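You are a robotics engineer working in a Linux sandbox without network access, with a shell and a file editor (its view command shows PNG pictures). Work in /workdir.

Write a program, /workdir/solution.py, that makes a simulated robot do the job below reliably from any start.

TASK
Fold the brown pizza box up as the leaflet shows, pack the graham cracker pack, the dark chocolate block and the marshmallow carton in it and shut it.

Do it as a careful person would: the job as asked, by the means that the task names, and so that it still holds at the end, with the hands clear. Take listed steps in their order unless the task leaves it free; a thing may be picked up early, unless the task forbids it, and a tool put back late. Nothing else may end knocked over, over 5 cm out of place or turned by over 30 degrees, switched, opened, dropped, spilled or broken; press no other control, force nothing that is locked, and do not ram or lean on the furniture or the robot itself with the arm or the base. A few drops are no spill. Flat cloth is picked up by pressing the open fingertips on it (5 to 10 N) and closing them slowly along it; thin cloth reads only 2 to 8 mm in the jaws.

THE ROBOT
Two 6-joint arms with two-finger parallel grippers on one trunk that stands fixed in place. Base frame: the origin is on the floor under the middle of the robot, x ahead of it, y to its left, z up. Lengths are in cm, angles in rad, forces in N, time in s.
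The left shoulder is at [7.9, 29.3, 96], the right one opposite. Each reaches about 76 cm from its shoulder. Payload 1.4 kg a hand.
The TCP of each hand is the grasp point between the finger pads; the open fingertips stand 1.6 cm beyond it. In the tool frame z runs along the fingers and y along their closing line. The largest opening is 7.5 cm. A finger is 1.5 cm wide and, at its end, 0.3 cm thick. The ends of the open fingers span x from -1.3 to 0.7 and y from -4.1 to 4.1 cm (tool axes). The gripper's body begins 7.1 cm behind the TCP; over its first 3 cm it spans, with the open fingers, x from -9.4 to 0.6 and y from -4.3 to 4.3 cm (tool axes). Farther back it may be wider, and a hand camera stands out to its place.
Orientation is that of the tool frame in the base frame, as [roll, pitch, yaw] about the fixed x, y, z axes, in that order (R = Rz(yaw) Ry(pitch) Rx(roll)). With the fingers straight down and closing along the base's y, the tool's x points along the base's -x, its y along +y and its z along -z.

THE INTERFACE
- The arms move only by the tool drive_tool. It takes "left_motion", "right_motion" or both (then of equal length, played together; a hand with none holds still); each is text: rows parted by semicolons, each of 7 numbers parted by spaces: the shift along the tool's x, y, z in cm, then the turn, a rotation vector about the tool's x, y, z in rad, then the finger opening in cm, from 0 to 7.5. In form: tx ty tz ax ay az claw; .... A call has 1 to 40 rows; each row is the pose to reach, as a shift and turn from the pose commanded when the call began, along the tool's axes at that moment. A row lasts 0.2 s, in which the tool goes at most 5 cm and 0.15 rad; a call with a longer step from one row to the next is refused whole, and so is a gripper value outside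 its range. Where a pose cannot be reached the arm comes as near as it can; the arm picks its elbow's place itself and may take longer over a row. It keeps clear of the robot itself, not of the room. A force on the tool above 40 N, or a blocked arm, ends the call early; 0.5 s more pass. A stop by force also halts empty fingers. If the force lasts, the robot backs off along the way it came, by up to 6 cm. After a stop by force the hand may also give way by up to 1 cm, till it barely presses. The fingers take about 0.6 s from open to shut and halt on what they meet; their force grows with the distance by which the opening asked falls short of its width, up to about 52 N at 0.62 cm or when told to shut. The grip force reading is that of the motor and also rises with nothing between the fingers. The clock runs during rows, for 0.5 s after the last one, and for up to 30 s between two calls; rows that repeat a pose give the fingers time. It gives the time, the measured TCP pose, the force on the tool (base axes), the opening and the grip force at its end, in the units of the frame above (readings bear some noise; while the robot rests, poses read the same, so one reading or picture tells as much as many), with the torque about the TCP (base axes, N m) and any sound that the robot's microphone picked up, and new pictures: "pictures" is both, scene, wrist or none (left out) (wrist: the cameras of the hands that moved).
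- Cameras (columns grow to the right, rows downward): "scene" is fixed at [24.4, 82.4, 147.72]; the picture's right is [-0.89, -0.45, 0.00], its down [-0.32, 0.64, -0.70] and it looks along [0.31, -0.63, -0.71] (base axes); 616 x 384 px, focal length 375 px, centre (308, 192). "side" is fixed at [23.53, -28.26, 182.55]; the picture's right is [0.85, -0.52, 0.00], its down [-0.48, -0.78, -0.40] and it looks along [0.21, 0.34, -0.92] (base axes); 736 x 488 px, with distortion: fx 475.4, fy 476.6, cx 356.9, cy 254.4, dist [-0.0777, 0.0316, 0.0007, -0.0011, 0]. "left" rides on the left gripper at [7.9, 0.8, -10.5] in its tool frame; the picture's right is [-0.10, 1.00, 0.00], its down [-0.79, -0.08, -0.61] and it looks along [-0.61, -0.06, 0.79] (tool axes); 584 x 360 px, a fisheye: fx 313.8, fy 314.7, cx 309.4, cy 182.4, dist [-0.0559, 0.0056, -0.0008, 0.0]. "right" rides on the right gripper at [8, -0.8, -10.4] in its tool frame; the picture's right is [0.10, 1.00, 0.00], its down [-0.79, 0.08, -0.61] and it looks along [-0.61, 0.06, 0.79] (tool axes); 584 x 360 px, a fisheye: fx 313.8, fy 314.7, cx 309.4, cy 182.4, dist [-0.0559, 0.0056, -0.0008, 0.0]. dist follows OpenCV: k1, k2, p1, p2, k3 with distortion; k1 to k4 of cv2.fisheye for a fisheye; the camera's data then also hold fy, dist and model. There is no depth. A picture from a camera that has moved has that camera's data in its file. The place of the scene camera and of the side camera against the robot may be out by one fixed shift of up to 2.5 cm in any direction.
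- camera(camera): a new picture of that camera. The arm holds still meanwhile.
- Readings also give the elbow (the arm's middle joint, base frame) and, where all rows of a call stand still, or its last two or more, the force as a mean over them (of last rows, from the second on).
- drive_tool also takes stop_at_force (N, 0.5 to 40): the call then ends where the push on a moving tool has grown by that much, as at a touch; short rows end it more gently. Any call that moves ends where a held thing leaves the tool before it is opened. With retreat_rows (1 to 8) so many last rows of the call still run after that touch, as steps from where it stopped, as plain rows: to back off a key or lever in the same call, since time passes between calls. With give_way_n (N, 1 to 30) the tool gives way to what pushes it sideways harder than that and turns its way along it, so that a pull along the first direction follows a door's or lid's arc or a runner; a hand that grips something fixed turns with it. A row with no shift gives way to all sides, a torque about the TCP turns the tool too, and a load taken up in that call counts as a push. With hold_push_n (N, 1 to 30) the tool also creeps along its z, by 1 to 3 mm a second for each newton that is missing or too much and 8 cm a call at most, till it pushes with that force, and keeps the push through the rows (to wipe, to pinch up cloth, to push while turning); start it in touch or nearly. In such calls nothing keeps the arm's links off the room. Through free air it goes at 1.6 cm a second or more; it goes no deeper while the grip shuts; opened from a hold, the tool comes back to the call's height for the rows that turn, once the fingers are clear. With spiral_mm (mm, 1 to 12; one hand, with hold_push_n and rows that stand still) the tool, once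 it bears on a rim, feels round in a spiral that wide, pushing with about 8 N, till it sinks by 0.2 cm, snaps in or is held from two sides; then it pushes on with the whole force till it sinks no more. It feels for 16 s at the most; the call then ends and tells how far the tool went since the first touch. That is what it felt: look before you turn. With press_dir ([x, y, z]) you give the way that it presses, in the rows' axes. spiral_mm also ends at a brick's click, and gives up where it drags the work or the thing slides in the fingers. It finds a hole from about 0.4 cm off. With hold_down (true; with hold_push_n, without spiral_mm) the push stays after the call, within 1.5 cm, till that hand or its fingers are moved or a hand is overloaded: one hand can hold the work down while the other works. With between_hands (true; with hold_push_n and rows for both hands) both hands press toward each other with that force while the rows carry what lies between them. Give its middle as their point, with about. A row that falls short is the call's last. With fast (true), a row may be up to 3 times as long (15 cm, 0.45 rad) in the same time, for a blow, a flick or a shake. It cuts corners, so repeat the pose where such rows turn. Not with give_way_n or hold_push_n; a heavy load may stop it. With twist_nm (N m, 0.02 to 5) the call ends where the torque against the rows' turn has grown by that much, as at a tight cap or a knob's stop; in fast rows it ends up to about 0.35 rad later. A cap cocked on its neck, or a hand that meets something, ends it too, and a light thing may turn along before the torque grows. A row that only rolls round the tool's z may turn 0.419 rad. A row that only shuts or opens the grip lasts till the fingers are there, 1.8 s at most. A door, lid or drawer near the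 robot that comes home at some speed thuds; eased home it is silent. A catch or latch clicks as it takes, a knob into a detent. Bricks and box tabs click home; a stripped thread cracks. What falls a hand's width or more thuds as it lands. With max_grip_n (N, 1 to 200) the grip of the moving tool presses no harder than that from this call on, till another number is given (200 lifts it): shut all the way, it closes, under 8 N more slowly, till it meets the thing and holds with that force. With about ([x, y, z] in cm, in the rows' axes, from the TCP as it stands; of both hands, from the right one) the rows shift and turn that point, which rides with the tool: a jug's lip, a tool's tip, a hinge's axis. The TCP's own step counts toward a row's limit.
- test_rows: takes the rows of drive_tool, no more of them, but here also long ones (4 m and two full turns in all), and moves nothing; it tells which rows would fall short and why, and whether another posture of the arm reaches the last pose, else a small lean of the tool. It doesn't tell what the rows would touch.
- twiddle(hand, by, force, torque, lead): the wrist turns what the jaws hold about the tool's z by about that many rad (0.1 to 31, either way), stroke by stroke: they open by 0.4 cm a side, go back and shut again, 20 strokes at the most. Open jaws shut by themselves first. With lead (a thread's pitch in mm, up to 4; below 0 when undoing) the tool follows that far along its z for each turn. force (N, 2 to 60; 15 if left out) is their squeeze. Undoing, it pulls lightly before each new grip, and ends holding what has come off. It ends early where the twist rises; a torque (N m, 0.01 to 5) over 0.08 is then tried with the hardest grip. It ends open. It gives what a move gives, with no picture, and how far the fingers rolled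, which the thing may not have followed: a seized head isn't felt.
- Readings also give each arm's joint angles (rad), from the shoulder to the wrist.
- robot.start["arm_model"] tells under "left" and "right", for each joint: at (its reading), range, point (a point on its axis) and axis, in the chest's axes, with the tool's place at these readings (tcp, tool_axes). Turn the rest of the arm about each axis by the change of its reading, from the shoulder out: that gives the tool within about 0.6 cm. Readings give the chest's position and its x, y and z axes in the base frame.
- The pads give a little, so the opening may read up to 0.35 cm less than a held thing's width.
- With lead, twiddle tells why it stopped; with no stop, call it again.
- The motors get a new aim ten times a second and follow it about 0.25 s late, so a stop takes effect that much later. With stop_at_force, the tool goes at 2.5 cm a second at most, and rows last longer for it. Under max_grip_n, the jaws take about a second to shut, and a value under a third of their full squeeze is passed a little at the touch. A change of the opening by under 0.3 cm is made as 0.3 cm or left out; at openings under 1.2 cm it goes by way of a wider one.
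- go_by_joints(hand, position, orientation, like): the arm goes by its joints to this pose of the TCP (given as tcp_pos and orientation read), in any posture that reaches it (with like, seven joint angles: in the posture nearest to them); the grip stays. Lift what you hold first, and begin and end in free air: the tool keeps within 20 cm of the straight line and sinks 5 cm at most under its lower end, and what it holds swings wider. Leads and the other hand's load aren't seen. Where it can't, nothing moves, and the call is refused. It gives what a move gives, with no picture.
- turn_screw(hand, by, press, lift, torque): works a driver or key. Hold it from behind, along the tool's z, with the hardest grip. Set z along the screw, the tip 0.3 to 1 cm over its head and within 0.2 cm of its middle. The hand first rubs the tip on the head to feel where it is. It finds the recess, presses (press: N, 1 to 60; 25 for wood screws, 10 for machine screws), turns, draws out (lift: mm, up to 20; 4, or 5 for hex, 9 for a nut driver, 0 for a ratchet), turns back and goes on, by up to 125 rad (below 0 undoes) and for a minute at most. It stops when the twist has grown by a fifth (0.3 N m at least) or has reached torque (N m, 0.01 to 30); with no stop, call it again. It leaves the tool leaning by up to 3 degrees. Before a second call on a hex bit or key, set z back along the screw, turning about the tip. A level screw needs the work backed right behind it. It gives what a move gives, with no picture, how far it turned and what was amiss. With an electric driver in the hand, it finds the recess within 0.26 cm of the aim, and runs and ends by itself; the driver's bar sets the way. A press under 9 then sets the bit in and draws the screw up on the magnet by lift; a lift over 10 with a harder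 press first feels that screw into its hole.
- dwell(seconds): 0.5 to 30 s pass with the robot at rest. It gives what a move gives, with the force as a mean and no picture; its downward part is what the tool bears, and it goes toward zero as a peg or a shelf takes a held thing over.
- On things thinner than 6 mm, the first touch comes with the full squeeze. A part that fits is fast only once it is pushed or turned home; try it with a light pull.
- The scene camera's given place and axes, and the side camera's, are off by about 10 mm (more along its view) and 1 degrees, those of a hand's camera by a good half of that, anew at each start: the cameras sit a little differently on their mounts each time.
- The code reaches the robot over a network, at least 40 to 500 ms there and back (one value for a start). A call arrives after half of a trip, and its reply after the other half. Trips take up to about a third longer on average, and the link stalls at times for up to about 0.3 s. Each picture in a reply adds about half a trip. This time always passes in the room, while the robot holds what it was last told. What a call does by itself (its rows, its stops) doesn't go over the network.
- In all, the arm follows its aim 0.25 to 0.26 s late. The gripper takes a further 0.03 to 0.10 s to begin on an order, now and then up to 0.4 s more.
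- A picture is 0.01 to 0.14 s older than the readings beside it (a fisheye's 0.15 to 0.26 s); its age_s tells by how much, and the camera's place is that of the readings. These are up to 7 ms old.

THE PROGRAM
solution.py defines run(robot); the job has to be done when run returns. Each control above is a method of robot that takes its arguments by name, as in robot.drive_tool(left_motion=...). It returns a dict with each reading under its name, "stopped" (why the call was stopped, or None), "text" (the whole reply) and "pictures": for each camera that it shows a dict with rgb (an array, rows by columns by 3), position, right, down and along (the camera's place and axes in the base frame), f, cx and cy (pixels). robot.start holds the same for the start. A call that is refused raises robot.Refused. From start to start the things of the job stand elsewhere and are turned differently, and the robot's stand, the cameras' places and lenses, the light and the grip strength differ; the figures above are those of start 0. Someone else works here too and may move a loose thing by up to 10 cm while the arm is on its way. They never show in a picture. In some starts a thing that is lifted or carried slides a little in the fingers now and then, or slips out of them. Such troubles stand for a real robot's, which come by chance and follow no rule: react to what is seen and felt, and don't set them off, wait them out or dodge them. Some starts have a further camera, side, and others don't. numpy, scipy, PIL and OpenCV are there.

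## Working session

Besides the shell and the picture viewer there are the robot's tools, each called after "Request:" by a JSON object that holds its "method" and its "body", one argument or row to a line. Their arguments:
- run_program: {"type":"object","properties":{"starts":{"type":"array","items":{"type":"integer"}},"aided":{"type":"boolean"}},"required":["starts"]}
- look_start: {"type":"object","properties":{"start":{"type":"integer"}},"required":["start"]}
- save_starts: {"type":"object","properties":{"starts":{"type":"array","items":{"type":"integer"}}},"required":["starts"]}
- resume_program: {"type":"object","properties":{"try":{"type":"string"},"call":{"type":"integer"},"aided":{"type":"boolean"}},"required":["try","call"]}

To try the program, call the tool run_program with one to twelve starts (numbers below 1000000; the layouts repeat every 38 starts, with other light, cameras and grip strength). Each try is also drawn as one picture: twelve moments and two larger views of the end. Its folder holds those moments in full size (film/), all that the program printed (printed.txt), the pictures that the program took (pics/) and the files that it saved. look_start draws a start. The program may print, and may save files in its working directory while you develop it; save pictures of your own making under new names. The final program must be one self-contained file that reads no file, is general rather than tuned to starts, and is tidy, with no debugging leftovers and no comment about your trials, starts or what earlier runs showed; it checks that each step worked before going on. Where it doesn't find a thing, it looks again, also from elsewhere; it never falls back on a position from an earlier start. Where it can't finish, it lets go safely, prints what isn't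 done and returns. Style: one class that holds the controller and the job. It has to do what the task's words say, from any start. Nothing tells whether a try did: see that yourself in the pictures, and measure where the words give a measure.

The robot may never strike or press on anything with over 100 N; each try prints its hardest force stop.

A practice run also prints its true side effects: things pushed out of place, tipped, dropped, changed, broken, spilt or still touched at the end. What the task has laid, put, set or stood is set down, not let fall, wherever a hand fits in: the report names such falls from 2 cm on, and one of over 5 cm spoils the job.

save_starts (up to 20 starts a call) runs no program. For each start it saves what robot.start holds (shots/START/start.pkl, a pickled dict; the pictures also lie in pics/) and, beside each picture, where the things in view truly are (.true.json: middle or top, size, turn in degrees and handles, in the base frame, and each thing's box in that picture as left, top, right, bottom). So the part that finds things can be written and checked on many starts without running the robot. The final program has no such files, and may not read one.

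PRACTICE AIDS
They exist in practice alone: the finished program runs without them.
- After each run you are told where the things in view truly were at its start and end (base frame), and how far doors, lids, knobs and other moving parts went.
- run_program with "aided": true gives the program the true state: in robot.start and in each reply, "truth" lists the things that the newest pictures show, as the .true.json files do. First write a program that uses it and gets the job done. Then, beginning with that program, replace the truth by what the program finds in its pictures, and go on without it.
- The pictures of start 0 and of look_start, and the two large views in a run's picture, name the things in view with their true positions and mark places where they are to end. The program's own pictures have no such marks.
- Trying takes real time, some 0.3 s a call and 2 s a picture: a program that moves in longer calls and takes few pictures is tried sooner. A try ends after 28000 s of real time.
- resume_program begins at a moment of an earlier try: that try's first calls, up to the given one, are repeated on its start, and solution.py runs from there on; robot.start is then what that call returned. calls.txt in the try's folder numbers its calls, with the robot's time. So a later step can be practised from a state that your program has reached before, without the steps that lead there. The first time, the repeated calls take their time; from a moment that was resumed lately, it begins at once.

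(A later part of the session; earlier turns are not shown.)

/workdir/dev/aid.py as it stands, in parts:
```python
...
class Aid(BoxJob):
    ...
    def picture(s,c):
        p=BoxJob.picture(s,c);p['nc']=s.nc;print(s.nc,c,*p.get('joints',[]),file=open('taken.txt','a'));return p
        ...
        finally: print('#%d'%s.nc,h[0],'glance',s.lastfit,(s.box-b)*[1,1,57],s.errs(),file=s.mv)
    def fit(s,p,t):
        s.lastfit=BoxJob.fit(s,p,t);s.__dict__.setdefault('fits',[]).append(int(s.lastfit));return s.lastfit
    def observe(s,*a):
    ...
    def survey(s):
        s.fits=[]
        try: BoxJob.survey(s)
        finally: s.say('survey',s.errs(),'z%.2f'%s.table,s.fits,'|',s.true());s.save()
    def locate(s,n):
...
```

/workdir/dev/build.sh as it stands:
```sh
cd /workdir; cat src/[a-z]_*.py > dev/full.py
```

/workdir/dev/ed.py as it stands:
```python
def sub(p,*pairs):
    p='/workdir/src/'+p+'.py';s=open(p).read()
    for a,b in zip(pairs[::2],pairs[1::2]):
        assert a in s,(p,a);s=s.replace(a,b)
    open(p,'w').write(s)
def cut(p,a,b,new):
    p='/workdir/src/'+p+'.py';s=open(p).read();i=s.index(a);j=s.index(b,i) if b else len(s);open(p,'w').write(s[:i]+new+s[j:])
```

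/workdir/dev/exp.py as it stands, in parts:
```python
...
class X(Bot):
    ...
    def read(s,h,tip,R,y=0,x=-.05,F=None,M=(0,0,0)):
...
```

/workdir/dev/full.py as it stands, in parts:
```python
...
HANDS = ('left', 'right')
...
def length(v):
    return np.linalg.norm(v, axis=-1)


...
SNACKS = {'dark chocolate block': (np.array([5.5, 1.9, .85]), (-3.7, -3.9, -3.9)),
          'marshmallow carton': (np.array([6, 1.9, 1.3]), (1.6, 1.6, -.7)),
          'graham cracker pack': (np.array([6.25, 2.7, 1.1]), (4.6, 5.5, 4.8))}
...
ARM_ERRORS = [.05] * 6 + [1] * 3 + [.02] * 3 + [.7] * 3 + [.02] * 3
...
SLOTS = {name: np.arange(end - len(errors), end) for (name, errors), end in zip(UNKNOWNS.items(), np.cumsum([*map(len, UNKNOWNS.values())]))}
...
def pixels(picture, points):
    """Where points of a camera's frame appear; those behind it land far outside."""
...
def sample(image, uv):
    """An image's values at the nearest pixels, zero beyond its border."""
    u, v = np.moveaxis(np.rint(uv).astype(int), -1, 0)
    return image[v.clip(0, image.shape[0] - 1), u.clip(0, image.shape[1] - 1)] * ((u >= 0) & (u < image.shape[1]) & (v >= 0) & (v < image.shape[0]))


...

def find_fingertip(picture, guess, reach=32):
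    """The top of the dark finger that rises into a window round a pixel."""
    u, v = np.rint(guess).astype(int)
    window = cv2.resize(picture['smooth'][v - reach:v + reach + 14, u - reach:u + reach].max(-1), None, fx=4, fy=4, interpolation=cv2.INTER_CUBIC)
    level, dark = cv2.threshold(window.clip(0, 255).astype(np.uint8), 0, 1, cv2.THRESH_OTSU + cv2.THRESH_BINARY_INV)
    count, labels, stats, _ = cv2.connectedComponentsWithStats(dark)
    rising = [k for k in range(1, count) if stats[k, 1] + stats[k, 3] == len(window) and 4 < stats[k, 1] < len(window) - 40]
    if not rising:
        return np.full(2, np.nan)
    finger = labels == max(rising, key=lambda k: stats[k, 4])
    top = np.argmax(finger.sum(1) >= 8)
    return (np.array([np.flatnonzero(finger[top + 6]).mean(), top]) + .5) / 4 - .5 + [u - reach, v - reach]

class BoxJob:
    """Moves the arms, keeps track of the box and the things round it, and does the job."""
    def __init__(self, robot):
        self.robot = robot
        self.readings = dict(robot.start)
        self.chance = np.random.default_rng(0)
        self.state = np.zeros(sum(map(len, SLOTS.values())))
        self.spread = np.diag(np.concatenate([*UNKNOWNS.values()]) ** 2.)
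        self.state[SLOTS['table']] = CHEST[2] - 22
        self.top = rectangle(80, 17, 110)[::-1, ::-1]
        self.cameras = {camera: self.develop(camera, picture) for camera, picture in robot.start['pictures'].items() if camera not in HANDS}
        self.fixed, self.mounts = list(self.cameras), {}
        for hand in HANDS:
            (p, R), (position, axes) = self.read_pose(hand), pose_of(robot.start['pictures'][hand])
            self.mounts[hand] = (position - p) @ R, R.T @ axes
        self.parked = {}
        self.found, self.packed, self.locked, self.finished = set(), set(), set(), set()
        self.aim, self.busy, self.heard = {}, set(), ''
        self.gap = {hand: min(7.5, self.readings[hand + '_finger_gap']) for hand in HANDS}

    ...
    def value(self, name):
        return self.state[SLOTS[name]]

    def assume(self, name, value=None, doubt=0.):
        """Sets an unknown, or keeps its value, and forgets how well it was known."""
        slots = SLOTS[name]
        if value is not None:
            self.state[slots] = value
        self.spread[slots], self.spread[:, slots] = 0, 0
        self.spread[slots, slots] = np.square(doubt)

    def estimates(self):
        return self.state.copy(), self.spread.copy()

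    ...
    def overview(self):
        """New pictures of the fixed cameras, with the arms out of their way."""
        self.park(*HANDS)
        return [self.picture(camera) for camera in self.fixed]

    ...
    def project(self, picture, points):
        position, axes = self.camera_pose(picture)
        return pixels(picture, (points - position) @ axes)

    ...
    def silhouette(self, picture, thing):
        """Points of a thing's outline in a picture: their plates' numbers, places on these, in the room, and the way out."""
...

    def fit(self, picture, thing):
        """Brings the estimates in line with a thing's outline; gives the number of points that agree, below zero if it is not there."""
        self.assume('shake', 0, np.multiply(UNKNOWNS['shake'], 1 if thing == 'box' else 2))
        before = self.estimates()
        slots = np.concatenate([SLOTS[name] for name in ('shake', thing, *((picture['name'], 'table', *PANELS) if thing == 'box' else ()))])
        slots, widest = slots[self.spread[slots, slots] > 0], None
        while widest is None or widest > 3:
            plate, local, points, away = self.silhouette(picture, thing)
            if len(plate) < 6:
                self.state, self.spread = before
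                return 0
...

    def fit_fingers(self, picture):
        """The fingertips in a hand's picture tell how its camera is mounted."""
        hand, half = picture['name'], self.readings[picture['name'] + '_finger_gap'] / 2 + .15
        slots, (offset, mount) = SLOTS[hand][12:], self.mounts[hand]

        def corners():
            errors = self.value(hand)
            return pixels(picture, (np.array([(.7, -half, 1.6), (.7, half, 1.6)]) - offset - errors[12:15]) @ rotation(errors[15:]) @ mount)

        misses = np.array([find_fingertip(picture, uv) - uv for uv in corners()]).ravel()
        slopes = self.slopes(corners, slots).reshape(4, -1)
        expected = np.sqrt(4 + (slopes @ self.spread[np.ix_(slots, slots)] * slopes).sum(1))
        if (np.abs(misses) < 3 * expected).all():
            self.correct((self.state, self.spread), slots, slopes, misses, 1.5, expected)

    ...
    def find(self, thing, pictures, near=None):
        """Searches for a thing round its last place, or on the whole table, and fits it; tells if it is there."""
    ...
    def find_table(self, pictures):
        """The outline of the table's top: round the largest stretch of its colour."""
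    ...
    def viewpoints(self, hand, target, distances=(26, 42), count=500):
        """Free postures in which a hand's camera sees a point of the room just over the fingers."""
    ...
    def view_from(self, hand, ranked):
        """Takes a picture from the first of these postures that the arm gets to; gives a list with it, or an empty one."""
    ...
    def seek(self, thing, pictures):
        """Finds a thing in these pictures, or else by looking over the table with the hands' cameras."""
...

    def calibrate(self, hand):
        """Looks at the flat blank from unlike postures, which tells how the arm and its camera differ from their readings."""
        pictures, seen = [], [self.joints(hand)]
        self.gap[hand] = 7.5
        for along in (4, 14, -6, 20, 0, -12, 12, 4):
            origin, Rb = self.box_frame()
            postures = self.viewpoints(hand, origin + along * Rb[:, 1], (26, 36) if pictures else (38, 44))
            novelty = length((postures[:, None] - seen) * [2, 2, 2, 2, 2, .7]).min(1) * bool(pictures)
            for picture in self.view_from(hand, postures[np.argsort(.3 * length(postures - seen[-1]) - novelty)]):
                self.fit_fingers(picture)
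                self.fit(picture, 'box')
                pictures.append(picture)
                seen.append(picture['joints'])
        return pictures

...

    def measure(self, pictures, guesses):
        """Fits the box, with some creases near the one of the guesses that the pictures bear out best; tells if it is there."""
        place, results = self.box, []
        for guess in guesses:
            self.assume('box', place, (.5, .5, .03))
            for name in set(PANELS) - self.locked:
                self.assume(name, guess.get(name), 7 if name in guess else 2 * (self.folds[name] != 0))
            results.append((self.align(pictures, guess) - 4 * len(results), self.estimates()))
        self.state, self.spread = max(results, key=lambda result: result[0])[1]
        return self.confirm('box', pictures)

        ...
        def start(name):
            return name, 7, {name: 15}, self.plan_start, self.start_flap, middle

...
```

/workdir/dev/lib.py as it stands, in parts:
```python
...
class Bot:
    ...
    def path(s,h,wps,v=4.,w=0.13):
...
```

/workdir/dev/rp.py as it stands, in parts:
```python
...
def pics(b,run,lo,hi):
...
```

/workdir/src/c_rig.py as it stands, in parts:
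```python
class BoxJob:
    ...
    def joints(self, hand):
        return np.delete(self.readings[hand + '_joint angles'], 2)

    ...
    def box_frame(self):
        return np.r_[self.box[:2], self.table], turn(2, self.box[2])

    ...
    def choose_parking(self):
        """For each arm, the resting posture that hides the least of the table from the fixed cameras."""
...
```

View /workdir/view/b.png

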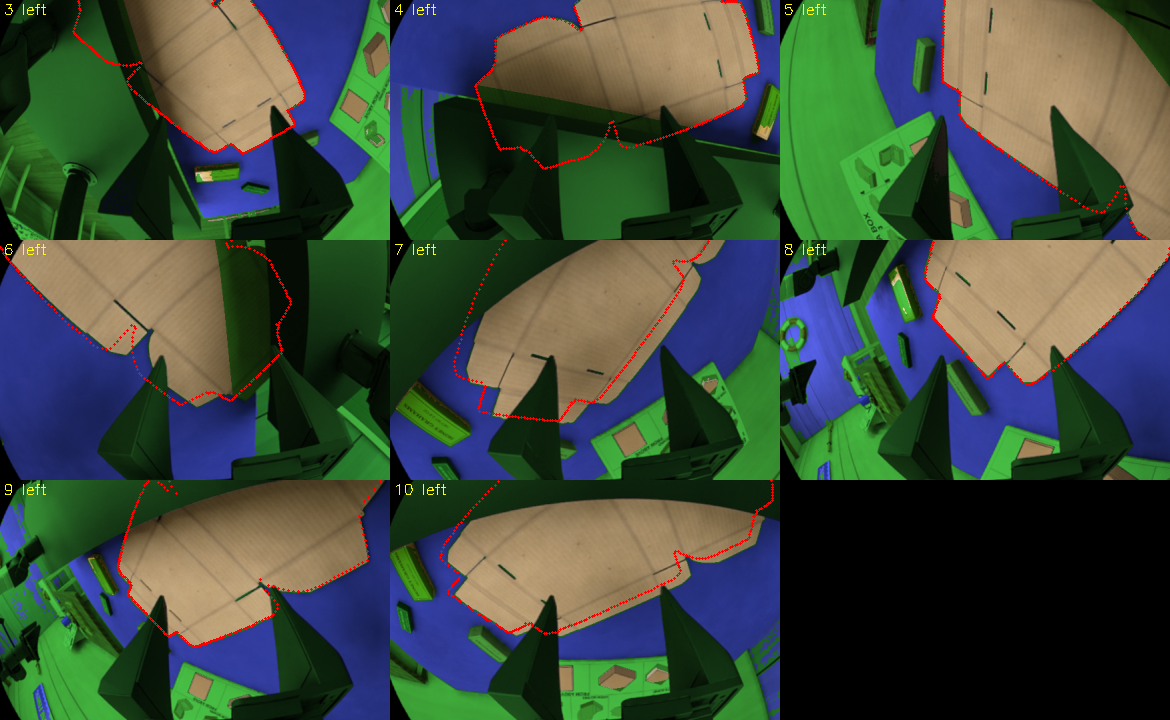

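```bash
cd /workdir; cat > dev/t44.py <<'E'
from rp import *
import full
run=sys.argv[1]
class F: start=start(int(run.split('start')[1]))
b=BoxJob(F);b.find_table(b.cameras.values());P=pics(b,run,1,60)
fx=[p for p in P if p['name'] not in HANDS][:2];b.find('box',fx);ims=[]
W=[p for p in P if p['name'] in HANDS]
for p in W: b.readings[p['name']+'_finger_gap']=7.5;b.fit_fingers(p);b.fit(p,'box')
keep=b.estimates()
for p in W:
    h=p['name'];b.state,b.spread=keep[0].copy(),keep[1]*0
    b.assume(h,doubt=[.0,.0,.0,.04,.04,.04]+[0]*12);k=b.fit(p,'box')
    print(p['nc'],h[0],k,'q',p['joints'].round(2).tolist(),'d',((b.state-keep[0])[SLOTS[h][3:6]]*57).round(1),'age',p['age_s'])
E
cd dev; python3 t44.py 072_start7;python3 t44.py 072_start0; sed -n 1,30p ../runs/072_start7/calls.txt | cut -c1-60 | tr '\n' ';'
```

```text
3 l 111 q [0.55, -0.18, 1.91, 1.3, 1.54, -1.09] d [ 0.2 -0.1  0. ] age 0.157
4 l 113 q [1.27, -0.58, 2.41, 1.22, 1.98, -1.6] d [ 0.1  0.1 -0.2] age 0.156
5 l 86 q [0.18, 0.03, 2.7, -0.15, 0.88, 1.01] d [-0.5 -0.3 -0.5] age 0.161
6 l 67 q [0.05, 0.23, 2.06, 1.24, 1.48, 1.55] d [-3.1 -1.5 -3.4] age 0.186
7 l 105 q [1.12, 0.65, 1.46, 1.28, 1.98, 0.84] d [-1.6 -3.  -1.7] age 0.174
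8 l 110 q [0.27, 0.83, 1.22, 1.33, 0.93, -0.27] d [-0.4  0.   0.4] age 0.175
9 l 149 q [-0.26, 0.07, 2.28, 1.06, 1.07, -0.66] d [0.1 0.1 0.6] age 0.18
10 l 125 q [0.9, 0.05, 2.12, 0.89, 1.79, 0.93] d [-0.5 -2.  -0.4] age 0.182
11 r 118 q [0.37, 0.1, 1.9, 1.11, 0.93, -0.27] d [ 0.   0.1 -0.2] age 0.211
12 r 60 q [0.97, 0.91, 0.92, 1.25, 1.11, -1.52] d [ 0.   0.2 -0.1] age 0.205
13 r 78 q [1.25, 0.34, 1.62, 1.1, 2.01, -1.41] d [-0.  -0.2  0. ] age 0.227
14 r 53 q [0.87, 0.58, 1.64, 0.61, 0.86, -1.56] d [ 0.1 -0.  -0.1] age 0.229
15 r 93 q [0.97, 0.69, 1.19, 1.29, 1.55, 1.82] d [-0.1 -0.1  0. ] age 0.229
16 r 97 q [0.15, -0.09, 2.76, -0.05, 0.87, 1.27] d [ 0.1 -0.2  0.1] age 0.211
17 r 130 q [0.73, 0.22, 2.15, 0.37, 0.89, 0.87] d [-0.1  0.2  0.1] age 0.226
18 r 127 q [1.0, 0.3, 1.82, 0.73, 1.48, 0.75] d [0.  0.1 0.1] age 0.208
3 l 185 q [-0.27, -0.28, 2.27, 0.69, 1.29, -0.56] d [0.1 0.2 0.1] age 0.189
4 l 86 q [0.46, 0.77, 1.39, 1.3, 2.29, -0.34] d [-0.4 -0.2  0.1] age 0.21
5 l 100 q [-0.25, 0.88, 1.36, 0.94, 0.72, 0.43] d [-0.1 -0.1 -0.1] age 0.192
6 l 109 q [-0.91, 0.21, 2.47, 0.27, 0.75, 1.49] d [ 0.1 -0.1 -0.1] age 0.194
7 l 129 q [0.28, -0.13, 2.77, -0.24, 1.72, 1.58] d [-0.  -0.1  0. ] age 0.189
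8 l 175 q [0.72, 0.28, 2.02, 0.43, 2.11, 1.03] d [ 0.1 -0.1 -0.1] age 0.185
9 l 217 q [-0.08, 0.26, 1.6, 1.19, 1.58, 0.36] d [-0.   0.2  0.1] age 0.206
10 l 149 q [0.41, 0.31, 1.91, 0.69, 2.04, -1.72] d [ 0.1  0.  -0. ] age 0.206
11 r 196 q [0.55, 0.56, 1.44, 0.59, 1.12, -0.67] d [-0.  -0.   0.1] age 0.191
12 r 134 q [1.22, 0.99, 0.94, 0.5, 2.03, -1.77] d [0. 0. 0.] age 0.162
13 r 102 q [0.8, 0.47, 2.0, -0.2, 1.57, 1.61] d [-0.  -0.2 -0.3] age 0.173
14 r 152 q [0.88, 0.97, 1.03, 0.37, 1.16, 0.24] d [-0.   0.2  0.1] age 0.177
15 r 145 q [1.01, 0.67, 1.52, 0.24, 1.91, -0.36] d [-0.1 -0.1 -0. ] age 0.183
16 r 109 q [0.9, 0.91, 0.95, 0.8, 1.98, 1.41] d [-0.1 -0.3 -0.2] age 0.178
17 r 188 q [0.99, 0.84, 1.25, 0.28, 1.56, 0.8] d [0.  0.2 0.1] age 0.186
18 r 100 q [0.75, 0.82, 1.5, -0.01, 1.25, 1.71] d [ 0.1  0.  -0. ] age 0.172
1 0.9 s go_by_joints;2 4.3 s drive_tool;3 5.1 s go_by_joints;4 7.0 s drive_tool;5 7.1 s camera;6 7.2 s camera;7 13.7 s drive_tool;8 13.8 s camera;9 17.3 s drive_tool;10 17.4 s camera;11 26.3 s drive_tool;12 27.8 s drive_tool;13 27.9 s camera;14 31.2 s drive_tool;15 31.3 s camera;16 35.8 s drive_tool;17 35.9 s camera;18 39.6 s drive_tool;19 39.6 s camera;20 42.3 s drive_tool;21 42.4 s camera;22 46.1 s drive_tool;23 46.1 s camera;24 50.2 s drive_tool;25 52.9 s drive_tool;26 53.0 s camera;27 58.2 s drive_tool;28 58.2 s camera;29 60.8 s drive_tool;30 60.8 s camera;
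```

```bash
cd /workdir; cat > dev/t45.py <<'E'
from rp import *
import full
from scipy.optimize import least_squares
run=sys.argv[1]
class F: start=start(int(run.split('start')[1]))
b=BoxJob(F);b.find_table(b.cameras.values());P=pics(b,run,1,60)
fx=[p for p in P if p['name'] not in HANDS][:2];b.find('box',fx);ims=[]
W=[p for p in P if p['name']==sys.argv[2]];h=sys.argv[2]
for p in W: b.readings[p['name']+'_finger_gap']=7.5;b.fit_fingers(p);b.fit(p,'box')
keep=b.estimates();D=[]
for p in W:
    b.state,b.spread=keep[0].copy(),keep[1]*0
    b.assume(h,doubt=[.0,.0,.0,.04,.04,.04]+[1]*3+[0]*9);k=b.fit(p,'box')
    pts=b.silhouette(p,'box')[2];uv=b.project(p,pts);ok=(sample(cv2.dilate(np.uint8(p['table']),np.ones((9,9))),uv)>0);D.append((p,pts[ok],uv[ok]))
def res(x):
    b.state[SLOTS[h]]=x;return [(b.project(p,pts)-uv) for p,pts,uv in D]
for use in (range(8),[0,1,2,5,6],[3,4,7]):
  r=least_squares(lambda x:np.concatenate([*(res(x)[k].ravel()*.2 for k in use),x/ARM_ERRORS]),keep[0][SLOTS[h]])
  print(r.x*np.r_[[57]*6,[1]*3,[57]*3,[1]*3,[57]*3]);print([e.mean(0).round(1).tolist() for e in res(r.x)])
E
cd dev; python3 t45.py 072_start7 left
```

```text
[-0.6  0.5 -0.4  1.1 -1.5  1.   0.3  0.2 -0.6  0.6 -1.2 -0.1  1.  -0.5 -0.1 -0.2 -0.4  0.1]
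[[0.2, 0.3], [-0.4, 0.9], [-0.1, 0.8], [-2.0, -1.4], [-0.2, -0.0], [-0.2, -1.0], [0.3, -0.5], [1.4, 0.5]]
[-0.4  0.7 -0.1  0.6 -1.4  1.2  0.2  0.4 -0.   0.6 -1.3 -0.   0.6 -0.5  0.2 -0.3 -0.2  0.1]
[[-0.0, 0.3], [-0.2, -0.1], [-0.1, -0.1], [-6.9, -4.6], [-3.1, -0.0], [0.1, -0.0], [0.1, -0.1], [-1.0, -0.8]]
[ 0.3  1.3 -0.2 -2.6 -1.6  0.5  0.5  0.5 -0.4  1.4 -0.3 -0.4  1.1  1.  -0.8 -0.9  0.6 -0.6]
[[-25.4, -1.8], [-29.7, 3.4], [-9.7, 3.5], [-0.3, -0.0], [-0.2, -0.0], [-25.7, -2.6], [-24.8, -3.4], [0.4, -0.0]]
```

```bash
cd /workdir; cat > dev/t46.py <<'E'
from rp import *
import full
for run in sys.argv[1:]:
  class F: start=start(int(run.split('start')[1]))
  b=BoxJob(F);P=pics(b,run,1,60)
  for h in HANDS:
    off,m=b.mounts[h];uv=pixels([p for p in P if p['name']==h][0],(np.array([(.7,-3.9,1.6),(.7,3.9,1.6)])-off)@m)
    print(h,*[np.array([find_fingertip(p,u)-u for u in uv]).ravel().round(0) for p in P if p['name']==h])
E
cd dev; python3 t46.py 072_start7 072_start0 | sed 's/\. / /g;s/  */ /g'
```

```text
left [nan nan 16 18.] [-27 7 -18 11.] [nan nan 16 18.] [nan nan nan nan] [ -9 17 30 -10.] [17 18 16 18.] [16 19 -4 13.] [16 18 16 18.]
right [ -5 -20 19 -18.] [ -5 -20 nan nan] [ -4 -20 19 -17.] [nan nan nan nan] [ -5 -20 19 -18.] [ nan nan 19 -17.] [ -4 -20 19 -17.] [ -5 -20 20 -17.]
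left [-12 10 -4 10.] [-12 9 nan nan] [nan nan -9 10.] [-12 10 -9 10.] [-12 8 -8 9.] [-12 9 -5 9.] [-12 10 -9 10.] [-30 1 -9 10.]
right [ -3 -23 1 -22.] [ -3 -23 1 -22.] [ -3 -23 1 -22.] [ -3 -22 1 -22.] [ -0 -30 1 -22.] [ -3 -22 1 -23.] [ -3 -23 1 -22.] [ -3 -22 1 -23.]
```

```bash
cd /workdir; python3 - <<'E'
import sys
sys.path.insert(0,'dev')
from ed import *
cut('b_view',"def find_fingertip","    level, dark",'''def find_fingertip(image, guess, reach=40):
    """The top of the dark finger that rises into a window round a pixel."""
    u, v = np.rint(guess).astype(int)
    window = cv2.resize(image[v - reach:v + reach + 14, u - reach:u + reach], None, fx=4, fy=4, interpolation=cv2.INTER_CUBIC)
''')
sub('b_view',"level, dark = cv2.threshold(window.clip(0, 255).astype(np.uint8), 0, 1, cv2.THRESH_OTSU + cv2.THRESH_BINARY_INV)","_, dark = cv2.threshold(window.clip(0, 255).astype(np.uint8), 0, 1, cv2.THRESH_OTSU + cv2.THRESH_BINARY_INV)")
sub('d_see',"def fit(self, picture, thing):","def fit(self, picture, thing, shake=1):","1 if thing == 'box' else 2))","shake if thing == 'box' else 2))",
'''    def fit_fingers(self, picture):
        """The fingertips in a hand's picture tell how its camera is mounted."""
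        hand, half = picture['name'], self.readings[picture['name'] + '_finger_gap'] / 2 + .15
''','''    def fit_fingers(self, hand, pictures):
        """The open fingertips, which stay dark while the ground behind them changes, tell how a hand's camera is mounted."""
        image, half = np.quantile([picture['smooth'].max(-1) for picture in pictures], .7, axis=0), 3.9
''',"return pixels(picture, (np.array([(.7, -half","return pixels(pictures[0], (np.array([(.7, -half","find_fingertip(picture, uv)","find_fingertip(image, uv)")
cut('d_see',"    def calibrate(","    def measure(",'''    def tour(self, hand):
        """Pictures of the flat blank from unlike postures of an arm."""
        pictures, seen, (origin, Rb) = [], [self.joints(hand)], self.box_frame()
        self.gap[hand] = 7.5
        for along in (4, 14, -6, 20, 0, -12, 12, 4):
            postures = self.viewpoints(hand, origin + along * Rb[:, 1], (26, 36) if pictures else (38, 44))
            novelty = length((postures[:, None] - seen) * [2, 2, 2, 2, 2, .7]).min(1) * bool(pictures)
            pictures += self.view_from(hand, postures[np.argsort(.3 * length(postures - seen[-1]) - novelty)])
            seen.append(self.joints(hand))
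        return pictures

    def calibrate(self, hand, pictures):
        """Learns how an arm and its camera differ from their readings, first roughly; tells if the pictures agree."""
        before = self.estimates()
        for shake in (8, 3, 1):
            rough, (self.state, self.spread) = self.value(hand), (before[0].copy(), before[1].copy())
            self.assume(hand, rough, ARM_ERRORS)
            self.fit_fingers(hand, pictures)
            agreeing = [self.fit(picture, 'box', shake) > 20 for picture in pictures]
        return np.mean(agreeing) > .7

    def survey(self):
        """Finds the table and all that lies on it, and calibrates the arms and cameras on the blank."""
        self.choose_parking()
        self.find_table(self.cameras.values())
        pictures = self.overview()
        self.seek('box', pictures)
        with suppress(RuntimeError):
            self.seek('leaflet', pictures)
        for hand in HANDS:
            if not self.calibrate(hand, self.tour(hand)):
                self.assume(hand, 0, ARM_ERRORS)
                self.seek('box', self.overview())
                if not self.calibrate(hand, self.tour(hand)):
                    raise RuntimeError(f'the {hand} camera does not agree with the others')
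        pictures = self.overview()
        self.find_table(pictures)
        for thing in ['box', *self.found, *SNACKS]:
            self.seek(thing, pictures)

''')
p='dev/aid.py';s=open(p).read()
s=s.replace("def fit(s,p,t):\n        s.lastfit=BoxJob.fit(s,p,t)","def fit(s,p,t,*a):\n        s.lastfit=BoxJob.fit(s,p,t,*a)").replace("'z%.2f'%s.table,s.fits","'z%.2f'%s.table,s.fits[20:28],s.fits[44:]")
open(p,'w').write(s)
E
bash dev/build.sh; cat > dev/t43.py <<'E'
from rp import *
for run in sys.argv[1:]:
  class F: start=start(int(run.split('start')[1]))
  b=BoxJob(F);b.find_table(b.cameras.values());P=pics(b,run,1,60)
  fx=[p for p in P if p['name'] not in HANDS][:2];b.find('box',fx);ims=[]
  for h in HANDS:
    W=[p for p in P if p['name']==h][:8];t0=time.time();print(b.calibrate(h,W),'%.1f'%(time.time()-t0),b.value(h)*np.r_[[57]*6,[1]*3,[57]*3,[1]*3,[57]*3],[int(b.fit(p,'box')) for p in W])
E
cd dev; python3 t43.py 072_start7 072_start0
```

```text
True 2.1 [-0.4  0.2 -0.4  1.  -1.4  1.2  0.   0.8  0.3  0.4 -0.6  0.   1.  -0.8  0.4 -0.6 -0.5  0.1] [117, 116, 85, 74, 127, 108, 150, 144]
True 2.0 [ 0.6  0.4  0.5 -2.3  1.2  3.5 -0.6  0.6  0.9 -0.7 -0.7 -0.3 -1.5 -0.3  1.2 -0.5 -0.5  0.1] [120, 59, 78, 53, 93, 98, 131, 127]
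True 2.0 [-0.1  0.2 -0.4 -3.1 -0.1 -2.3 -0.6 -0.   0.1  0.4 -0.3  0.4  0.2  0.4  0.4 -0.3  0.1 -0.6] [186, 86, 97, 109, 132, 169, 217, 147]
True 1.9 [ 0.4  0.8  0.4 -0.1  2.2 -0.   0.6  0.4  0.  -0.4 -1.4  0.5 -0.7 -0.  -0.3 -0.7 -1.   0.2] [196, 134, 103, 151, 148, 110, 188, 102]
```

```bash
cd /workdir; ls; ls src dev; wc -l src/*; cat solution.py; cat dev/aid.py; cat dev/last.sh; cat dev/build.sh
```

```text
dev
pics
runs
shots
solution.py
src
src_old
start0
view
dev:
__pycache__
aid.py
build.sh
cal37.pkl
cam.py
dry.py
ed.py
exp.py
exp0.py
full.py
geom.py
kin.py
last.sh
lib.py
maps0.pkl
maps1.pkl
mont.py
pairs.pkl
rect.py
rp.py
stiff.pkl
summ.py
sweep37.pkl
t1.py
t10.py
t11.py
t12.py
t13.py
t14.py
t15.py
t2.py
t20.py
t21.py
t22.py
t23.py
t24.py
t25.py
t26.py
t27.py
t28.py
t29.py
t3.py
t30.py
t31.py
t32.py
t33.py
t34.py
t35.py
t36.py
t37.py
t38.py
t39.py
t4.py
t40.py
t41.py
t42.py
t43.py
t44.py
t45.py
t46.py
t5.py
t6.py
t7.py
t8.py
t9.py
vis.py
x37.pkl

src:
a_head.py
b_view.py
c_rig.py
d_see.py
e_fold.py
f_ears.py
g_front.py
h_lid.py
i_pack.py
j_shut.py
k_job.py
   305 src/a_head.py
   104 src/b_view.py
   325 src/c_rig.py
   353 src/d_see.py
   205 src/e_fold.py
    46 src/f_ears.py
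    84 src/g_front.py
   106 src/h_lid.py
   102 src/i_pack.py
    80 src/j_shut.py
   166 src/k_job.py
  1876 total
import sys
sys.path.insert(0,'/workdir/dev')
from aid import *
def run(robot):
    Aid(robot,until='start_flap').go()
import sys,os,pickle,re,time,traceback,importlib
for k in('OMP_NUM_THREADS','OPENBLAS_NUM_THREADS'): os.environ[k]='1'
from full import *
np.set_printoptions(precision=1,suppress=True,linewidth=200)
TN={n:'brown pizza box '+n.replace('near','left').replace('far','right').replace('wing','lid wing') for n in PANELS}
AB={n:''.join(w[0] for w in n.split()) for n in [*PANELS,*SNACKS,'box','leaflet']};AB['far wing']='fW';AB['near wing']='nW'
class Aid(BoxJob):
    """the job, logged against the truth; can go on from a saved moment"""
    KEEP=('robot','saved','log','mv','until')
    def __init__(s,robot,run=None,n0=0,until=None):
        s.log=open('log.txt','w',buffering=1);s.mv=open('moves.txt','w',buffering=1);s.saved={};s.until=until;s.robot=robot
        if run:
            s.__dict__.update(pickle.load(open('/workdir/runs/%s/state%d.pkl'%(run,n0),'rb')))
            s.cameras={h:{**c,'table':np.zeros(c['shape'],bool)} for h,c in s.cameras.items()}
        else:
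            s.nc=0;s.T={};s.TT={};s.take(robot.start);BoxJob.__init__(s,robot)
        s.t0=time.time()
    def say(s,*a): print('#%d'%s.nc,*a,file=s.log);print('#%d'%s.nc,*a,file=s.mv)
    def take(s,r):
        for t in (r.get('truth') or []): s.T[t['name']]=t;s.TT[t['name']]=s.nc
    def call(s,control,**a):
        try: r=BoxJob.call(s,control,**a)
        finally: s.nc+=1
        for ln in r['text'].split('\n'):
            if not re.match(r'(time_s|(left|right)_(tcp|ori|wrist|moment|finger|gripper|joint|elbow)|chest|(left|right) joints allow|truth|taken|(left|right)_mean)',ln) and ln.strip(): s.say('  >>',ln[:200])
        s.take(r);return r
    def save(s):
        d={k:v for k,v in s.__dict__.items() if k not in s.KEEP}
        d['cameras']={h:{**{k:v for k,v in c.items() if np.ndim(v) <2 or k=='pose'},'shape':c['table'].shape} if 0 else {**{k:v for k,v in c.items() if not(isinstance(v,np.ndarray) and v.size>100)},'shape':c['table'].shape} for h,c in s.cameras.items()}
        d['readings']={k:v for k,v in s.readings.items() if k not in('pictures','truth')}
        pickle.dump(d,open('state%d.pkl'%s.nc,'wb'))
    def true(s):
        t=s.T.get('brown pizza box')
        if not t: return ''
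        return '%.1f %.1f y%.0f t%.0f '%(*t['centre'][:2],t['yaw'],t['tilt'])+' '.join(f"{AB[n]}={s.T[TN[n]]['now']:.0f}" for n in PANELS if TN[n] in s.T and abs(s.T[TN[n]]['now'])>.5)
    def errs(s):
        t=s.T.get('brown pizza box')
        if not t: return 'est %s '%s.box+' '.join('%s=%.0f'%(AB[n],a) for n,a in s.folds.items() if a)
        o='e[%.1f %.1f %.1f]'%(*(s.box[:2]-t['centre'][:2]),np.degrees(s.box[2])-t['yaw'])
        o+=''.join(' %s%+.0f'%(AB[n],s.folds[n]-s.T[TN[n]]['now']) for n in PANELS if TN[n] in s.T and abs(s.folds[n]-s.T[TN[n]]['now'])>3)
        for n in SNACKS:
            if n in s.found and n in s.T:
                e=s.value(n)[:2]-s.T[n]['centre'][:2]-(s.box[:2]-t['centre'][:2]);a=(np.degrees(s.value(n)[2])-s.T[n]['yaw']+90)%180-90
                if length(e)>.8 or abs(a)>5: o+=' %s%s%.0f'%(AB[n],e,a)
        return o
    def drive(s,h,q,*a,**k):
        try: BoxJob.drive(s,h,q,*a,**k)
        finally:
            f=sys._getframe(1)
            while f.f_code.co_name in('move','press'): f=f.f_back
            at=sys._getframe(1).f_locals.get('at',TIP);at=np.reshape(at,(-1,3))[-1];want=sys._getframe(1).f_locals.get('tips')
            if f.f_code.co_name!='travel': print('#%d'%s.nc,h[0],f.f_code.co_name,'' if want is None else np.reshape(want,(-1,3))[-1],'at',s.tip(h,at)[0],'F',*np.round(s.readings[h+'_wrist_force']).astype(int),'g%.1f'%s.readings[h+'_finger_gap'],'|',s.true(),file=s.mv)
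    def picture(s,c):
        p=BoxJob.picture(s,c);p['nc']=s.nc;print(s.nc,c,*p.get('joints',[]),file=open('taken.txt','a'));return p
    def hover(s,h,*a,**k):
        b=s.box
        try: BoxJob.hover(s,h,*a,**k)
        finally: print('#%d'%s.nc,h[0],'glance',s.lastfit,(s.box-b)*[1,1,57],s.errs(),file=s.mv)
    def fit(s,p,t,*a):
        s.lastfit=BoxJob.fit(s,p,t,*a);s.__dict__.setdefault('fits',[]).append(int(s.lastfit));return s.lastfit
    def observe(s,*a):
        s.fits=[]
        try: BoxJob.observe(s,*a)
        finally: s.say('  seen',s.errs(),s.fits if len(s.fits)>12 or min(s.fits,default=0)<0 else '','|',s.true());s.save()
    def survey(s):
        s.fits=[]
        try: BoxJob.survey(s)
        finally: s.say('survey',s.errs(),'z%.2f'%s.table,s.fits[20:28],s.fits[44:],'|',s.true());s.save()
    def locate(s,n):
        s.fits=[]
        try: BoxJob.locate(s,n);s.say('  located',AB[n],n in s.packed,s.snack_pose(n)[0],s.errs(),s.fits,'tilt',s.T.get(n,{}).get('tilt'))
        finally: s.save()
    def arrange(s,t,planner,ideal):
        def p():
            r=planner();s.cost=r[0];return r
        return BoxJob.arrange(s,t,p,ideal)
    def attempt(s,action,*a):
        if s.until and s.until in action.__name__+' '+a[0]: raise KeyboardInterrupt
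        s.say('%s %s'%(action.__name__,AB[a[0]]),*([a[1],a[2]] if action.__name__=='slide' else ['c%.0f'%getattr(s,'cost',0),a[1][0]]),'t=%.0f/%.0f'%(s.readings['time_s'],time.time()-s.t0))
        def run(*a):
            try: action(*a)
            except RuntimeError as e: s.say('  TROUBLE',e,[f.name+':%d'%f.lineno for f in traceback.extract_tb(e.__traceback__)[1:4]],'|',s.true());raise
        BoxJob.attempt(s,run,*a)
    def go(s):
        try: s.work()
        except KeyboardInterrupt: pass
        except Exception: s.say(traceback.format_exc()[-900:])
        s.say('END t=%.0f/%.0f'%(s.readings['time_s'],time.time()-s.t0),len(s.finished),'|',s.true())
# usage: last.sh [run prefix] [file] [from] [to]
d=$(ls -d /workdir/runs/${1}* | tail -1); python3 - $d/${2:-log}.txt ${3:-0} ${4:-99999} <<'P'
import sys,re
prev={}
for ln in open(sys.argv[1]):
    ln=ln.rstrip()
    if '|' in ln:
        a,b=ln.rsplit('|',1);w=b.split();cur={'box':' '.join(w[:4]),**dict(x.split('=') for x in w[4:])}
        ch=[(v if k=='box' else k+'='+v) for k,v in cur.items() if prev.get(k)!=v]+[k+'=0' for k in prev if k not in cur];prev=cur
        ln=a+'| '+' '.join(ch)
    m=re.match(r'#(\d+)',ln)
    if m and not int(sys.argv[2])<=int(m[1])<=int(sys.argv[3]): continue
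    print(re.sub(r'\[ +','[',re.sub(r' +',' ',ln)).replace('-0.0','0').replace('. ',' ').replace('.]',']')[:230])
P
cd /workdir; cat src/[a-z]_*.py > dev/full.py
```

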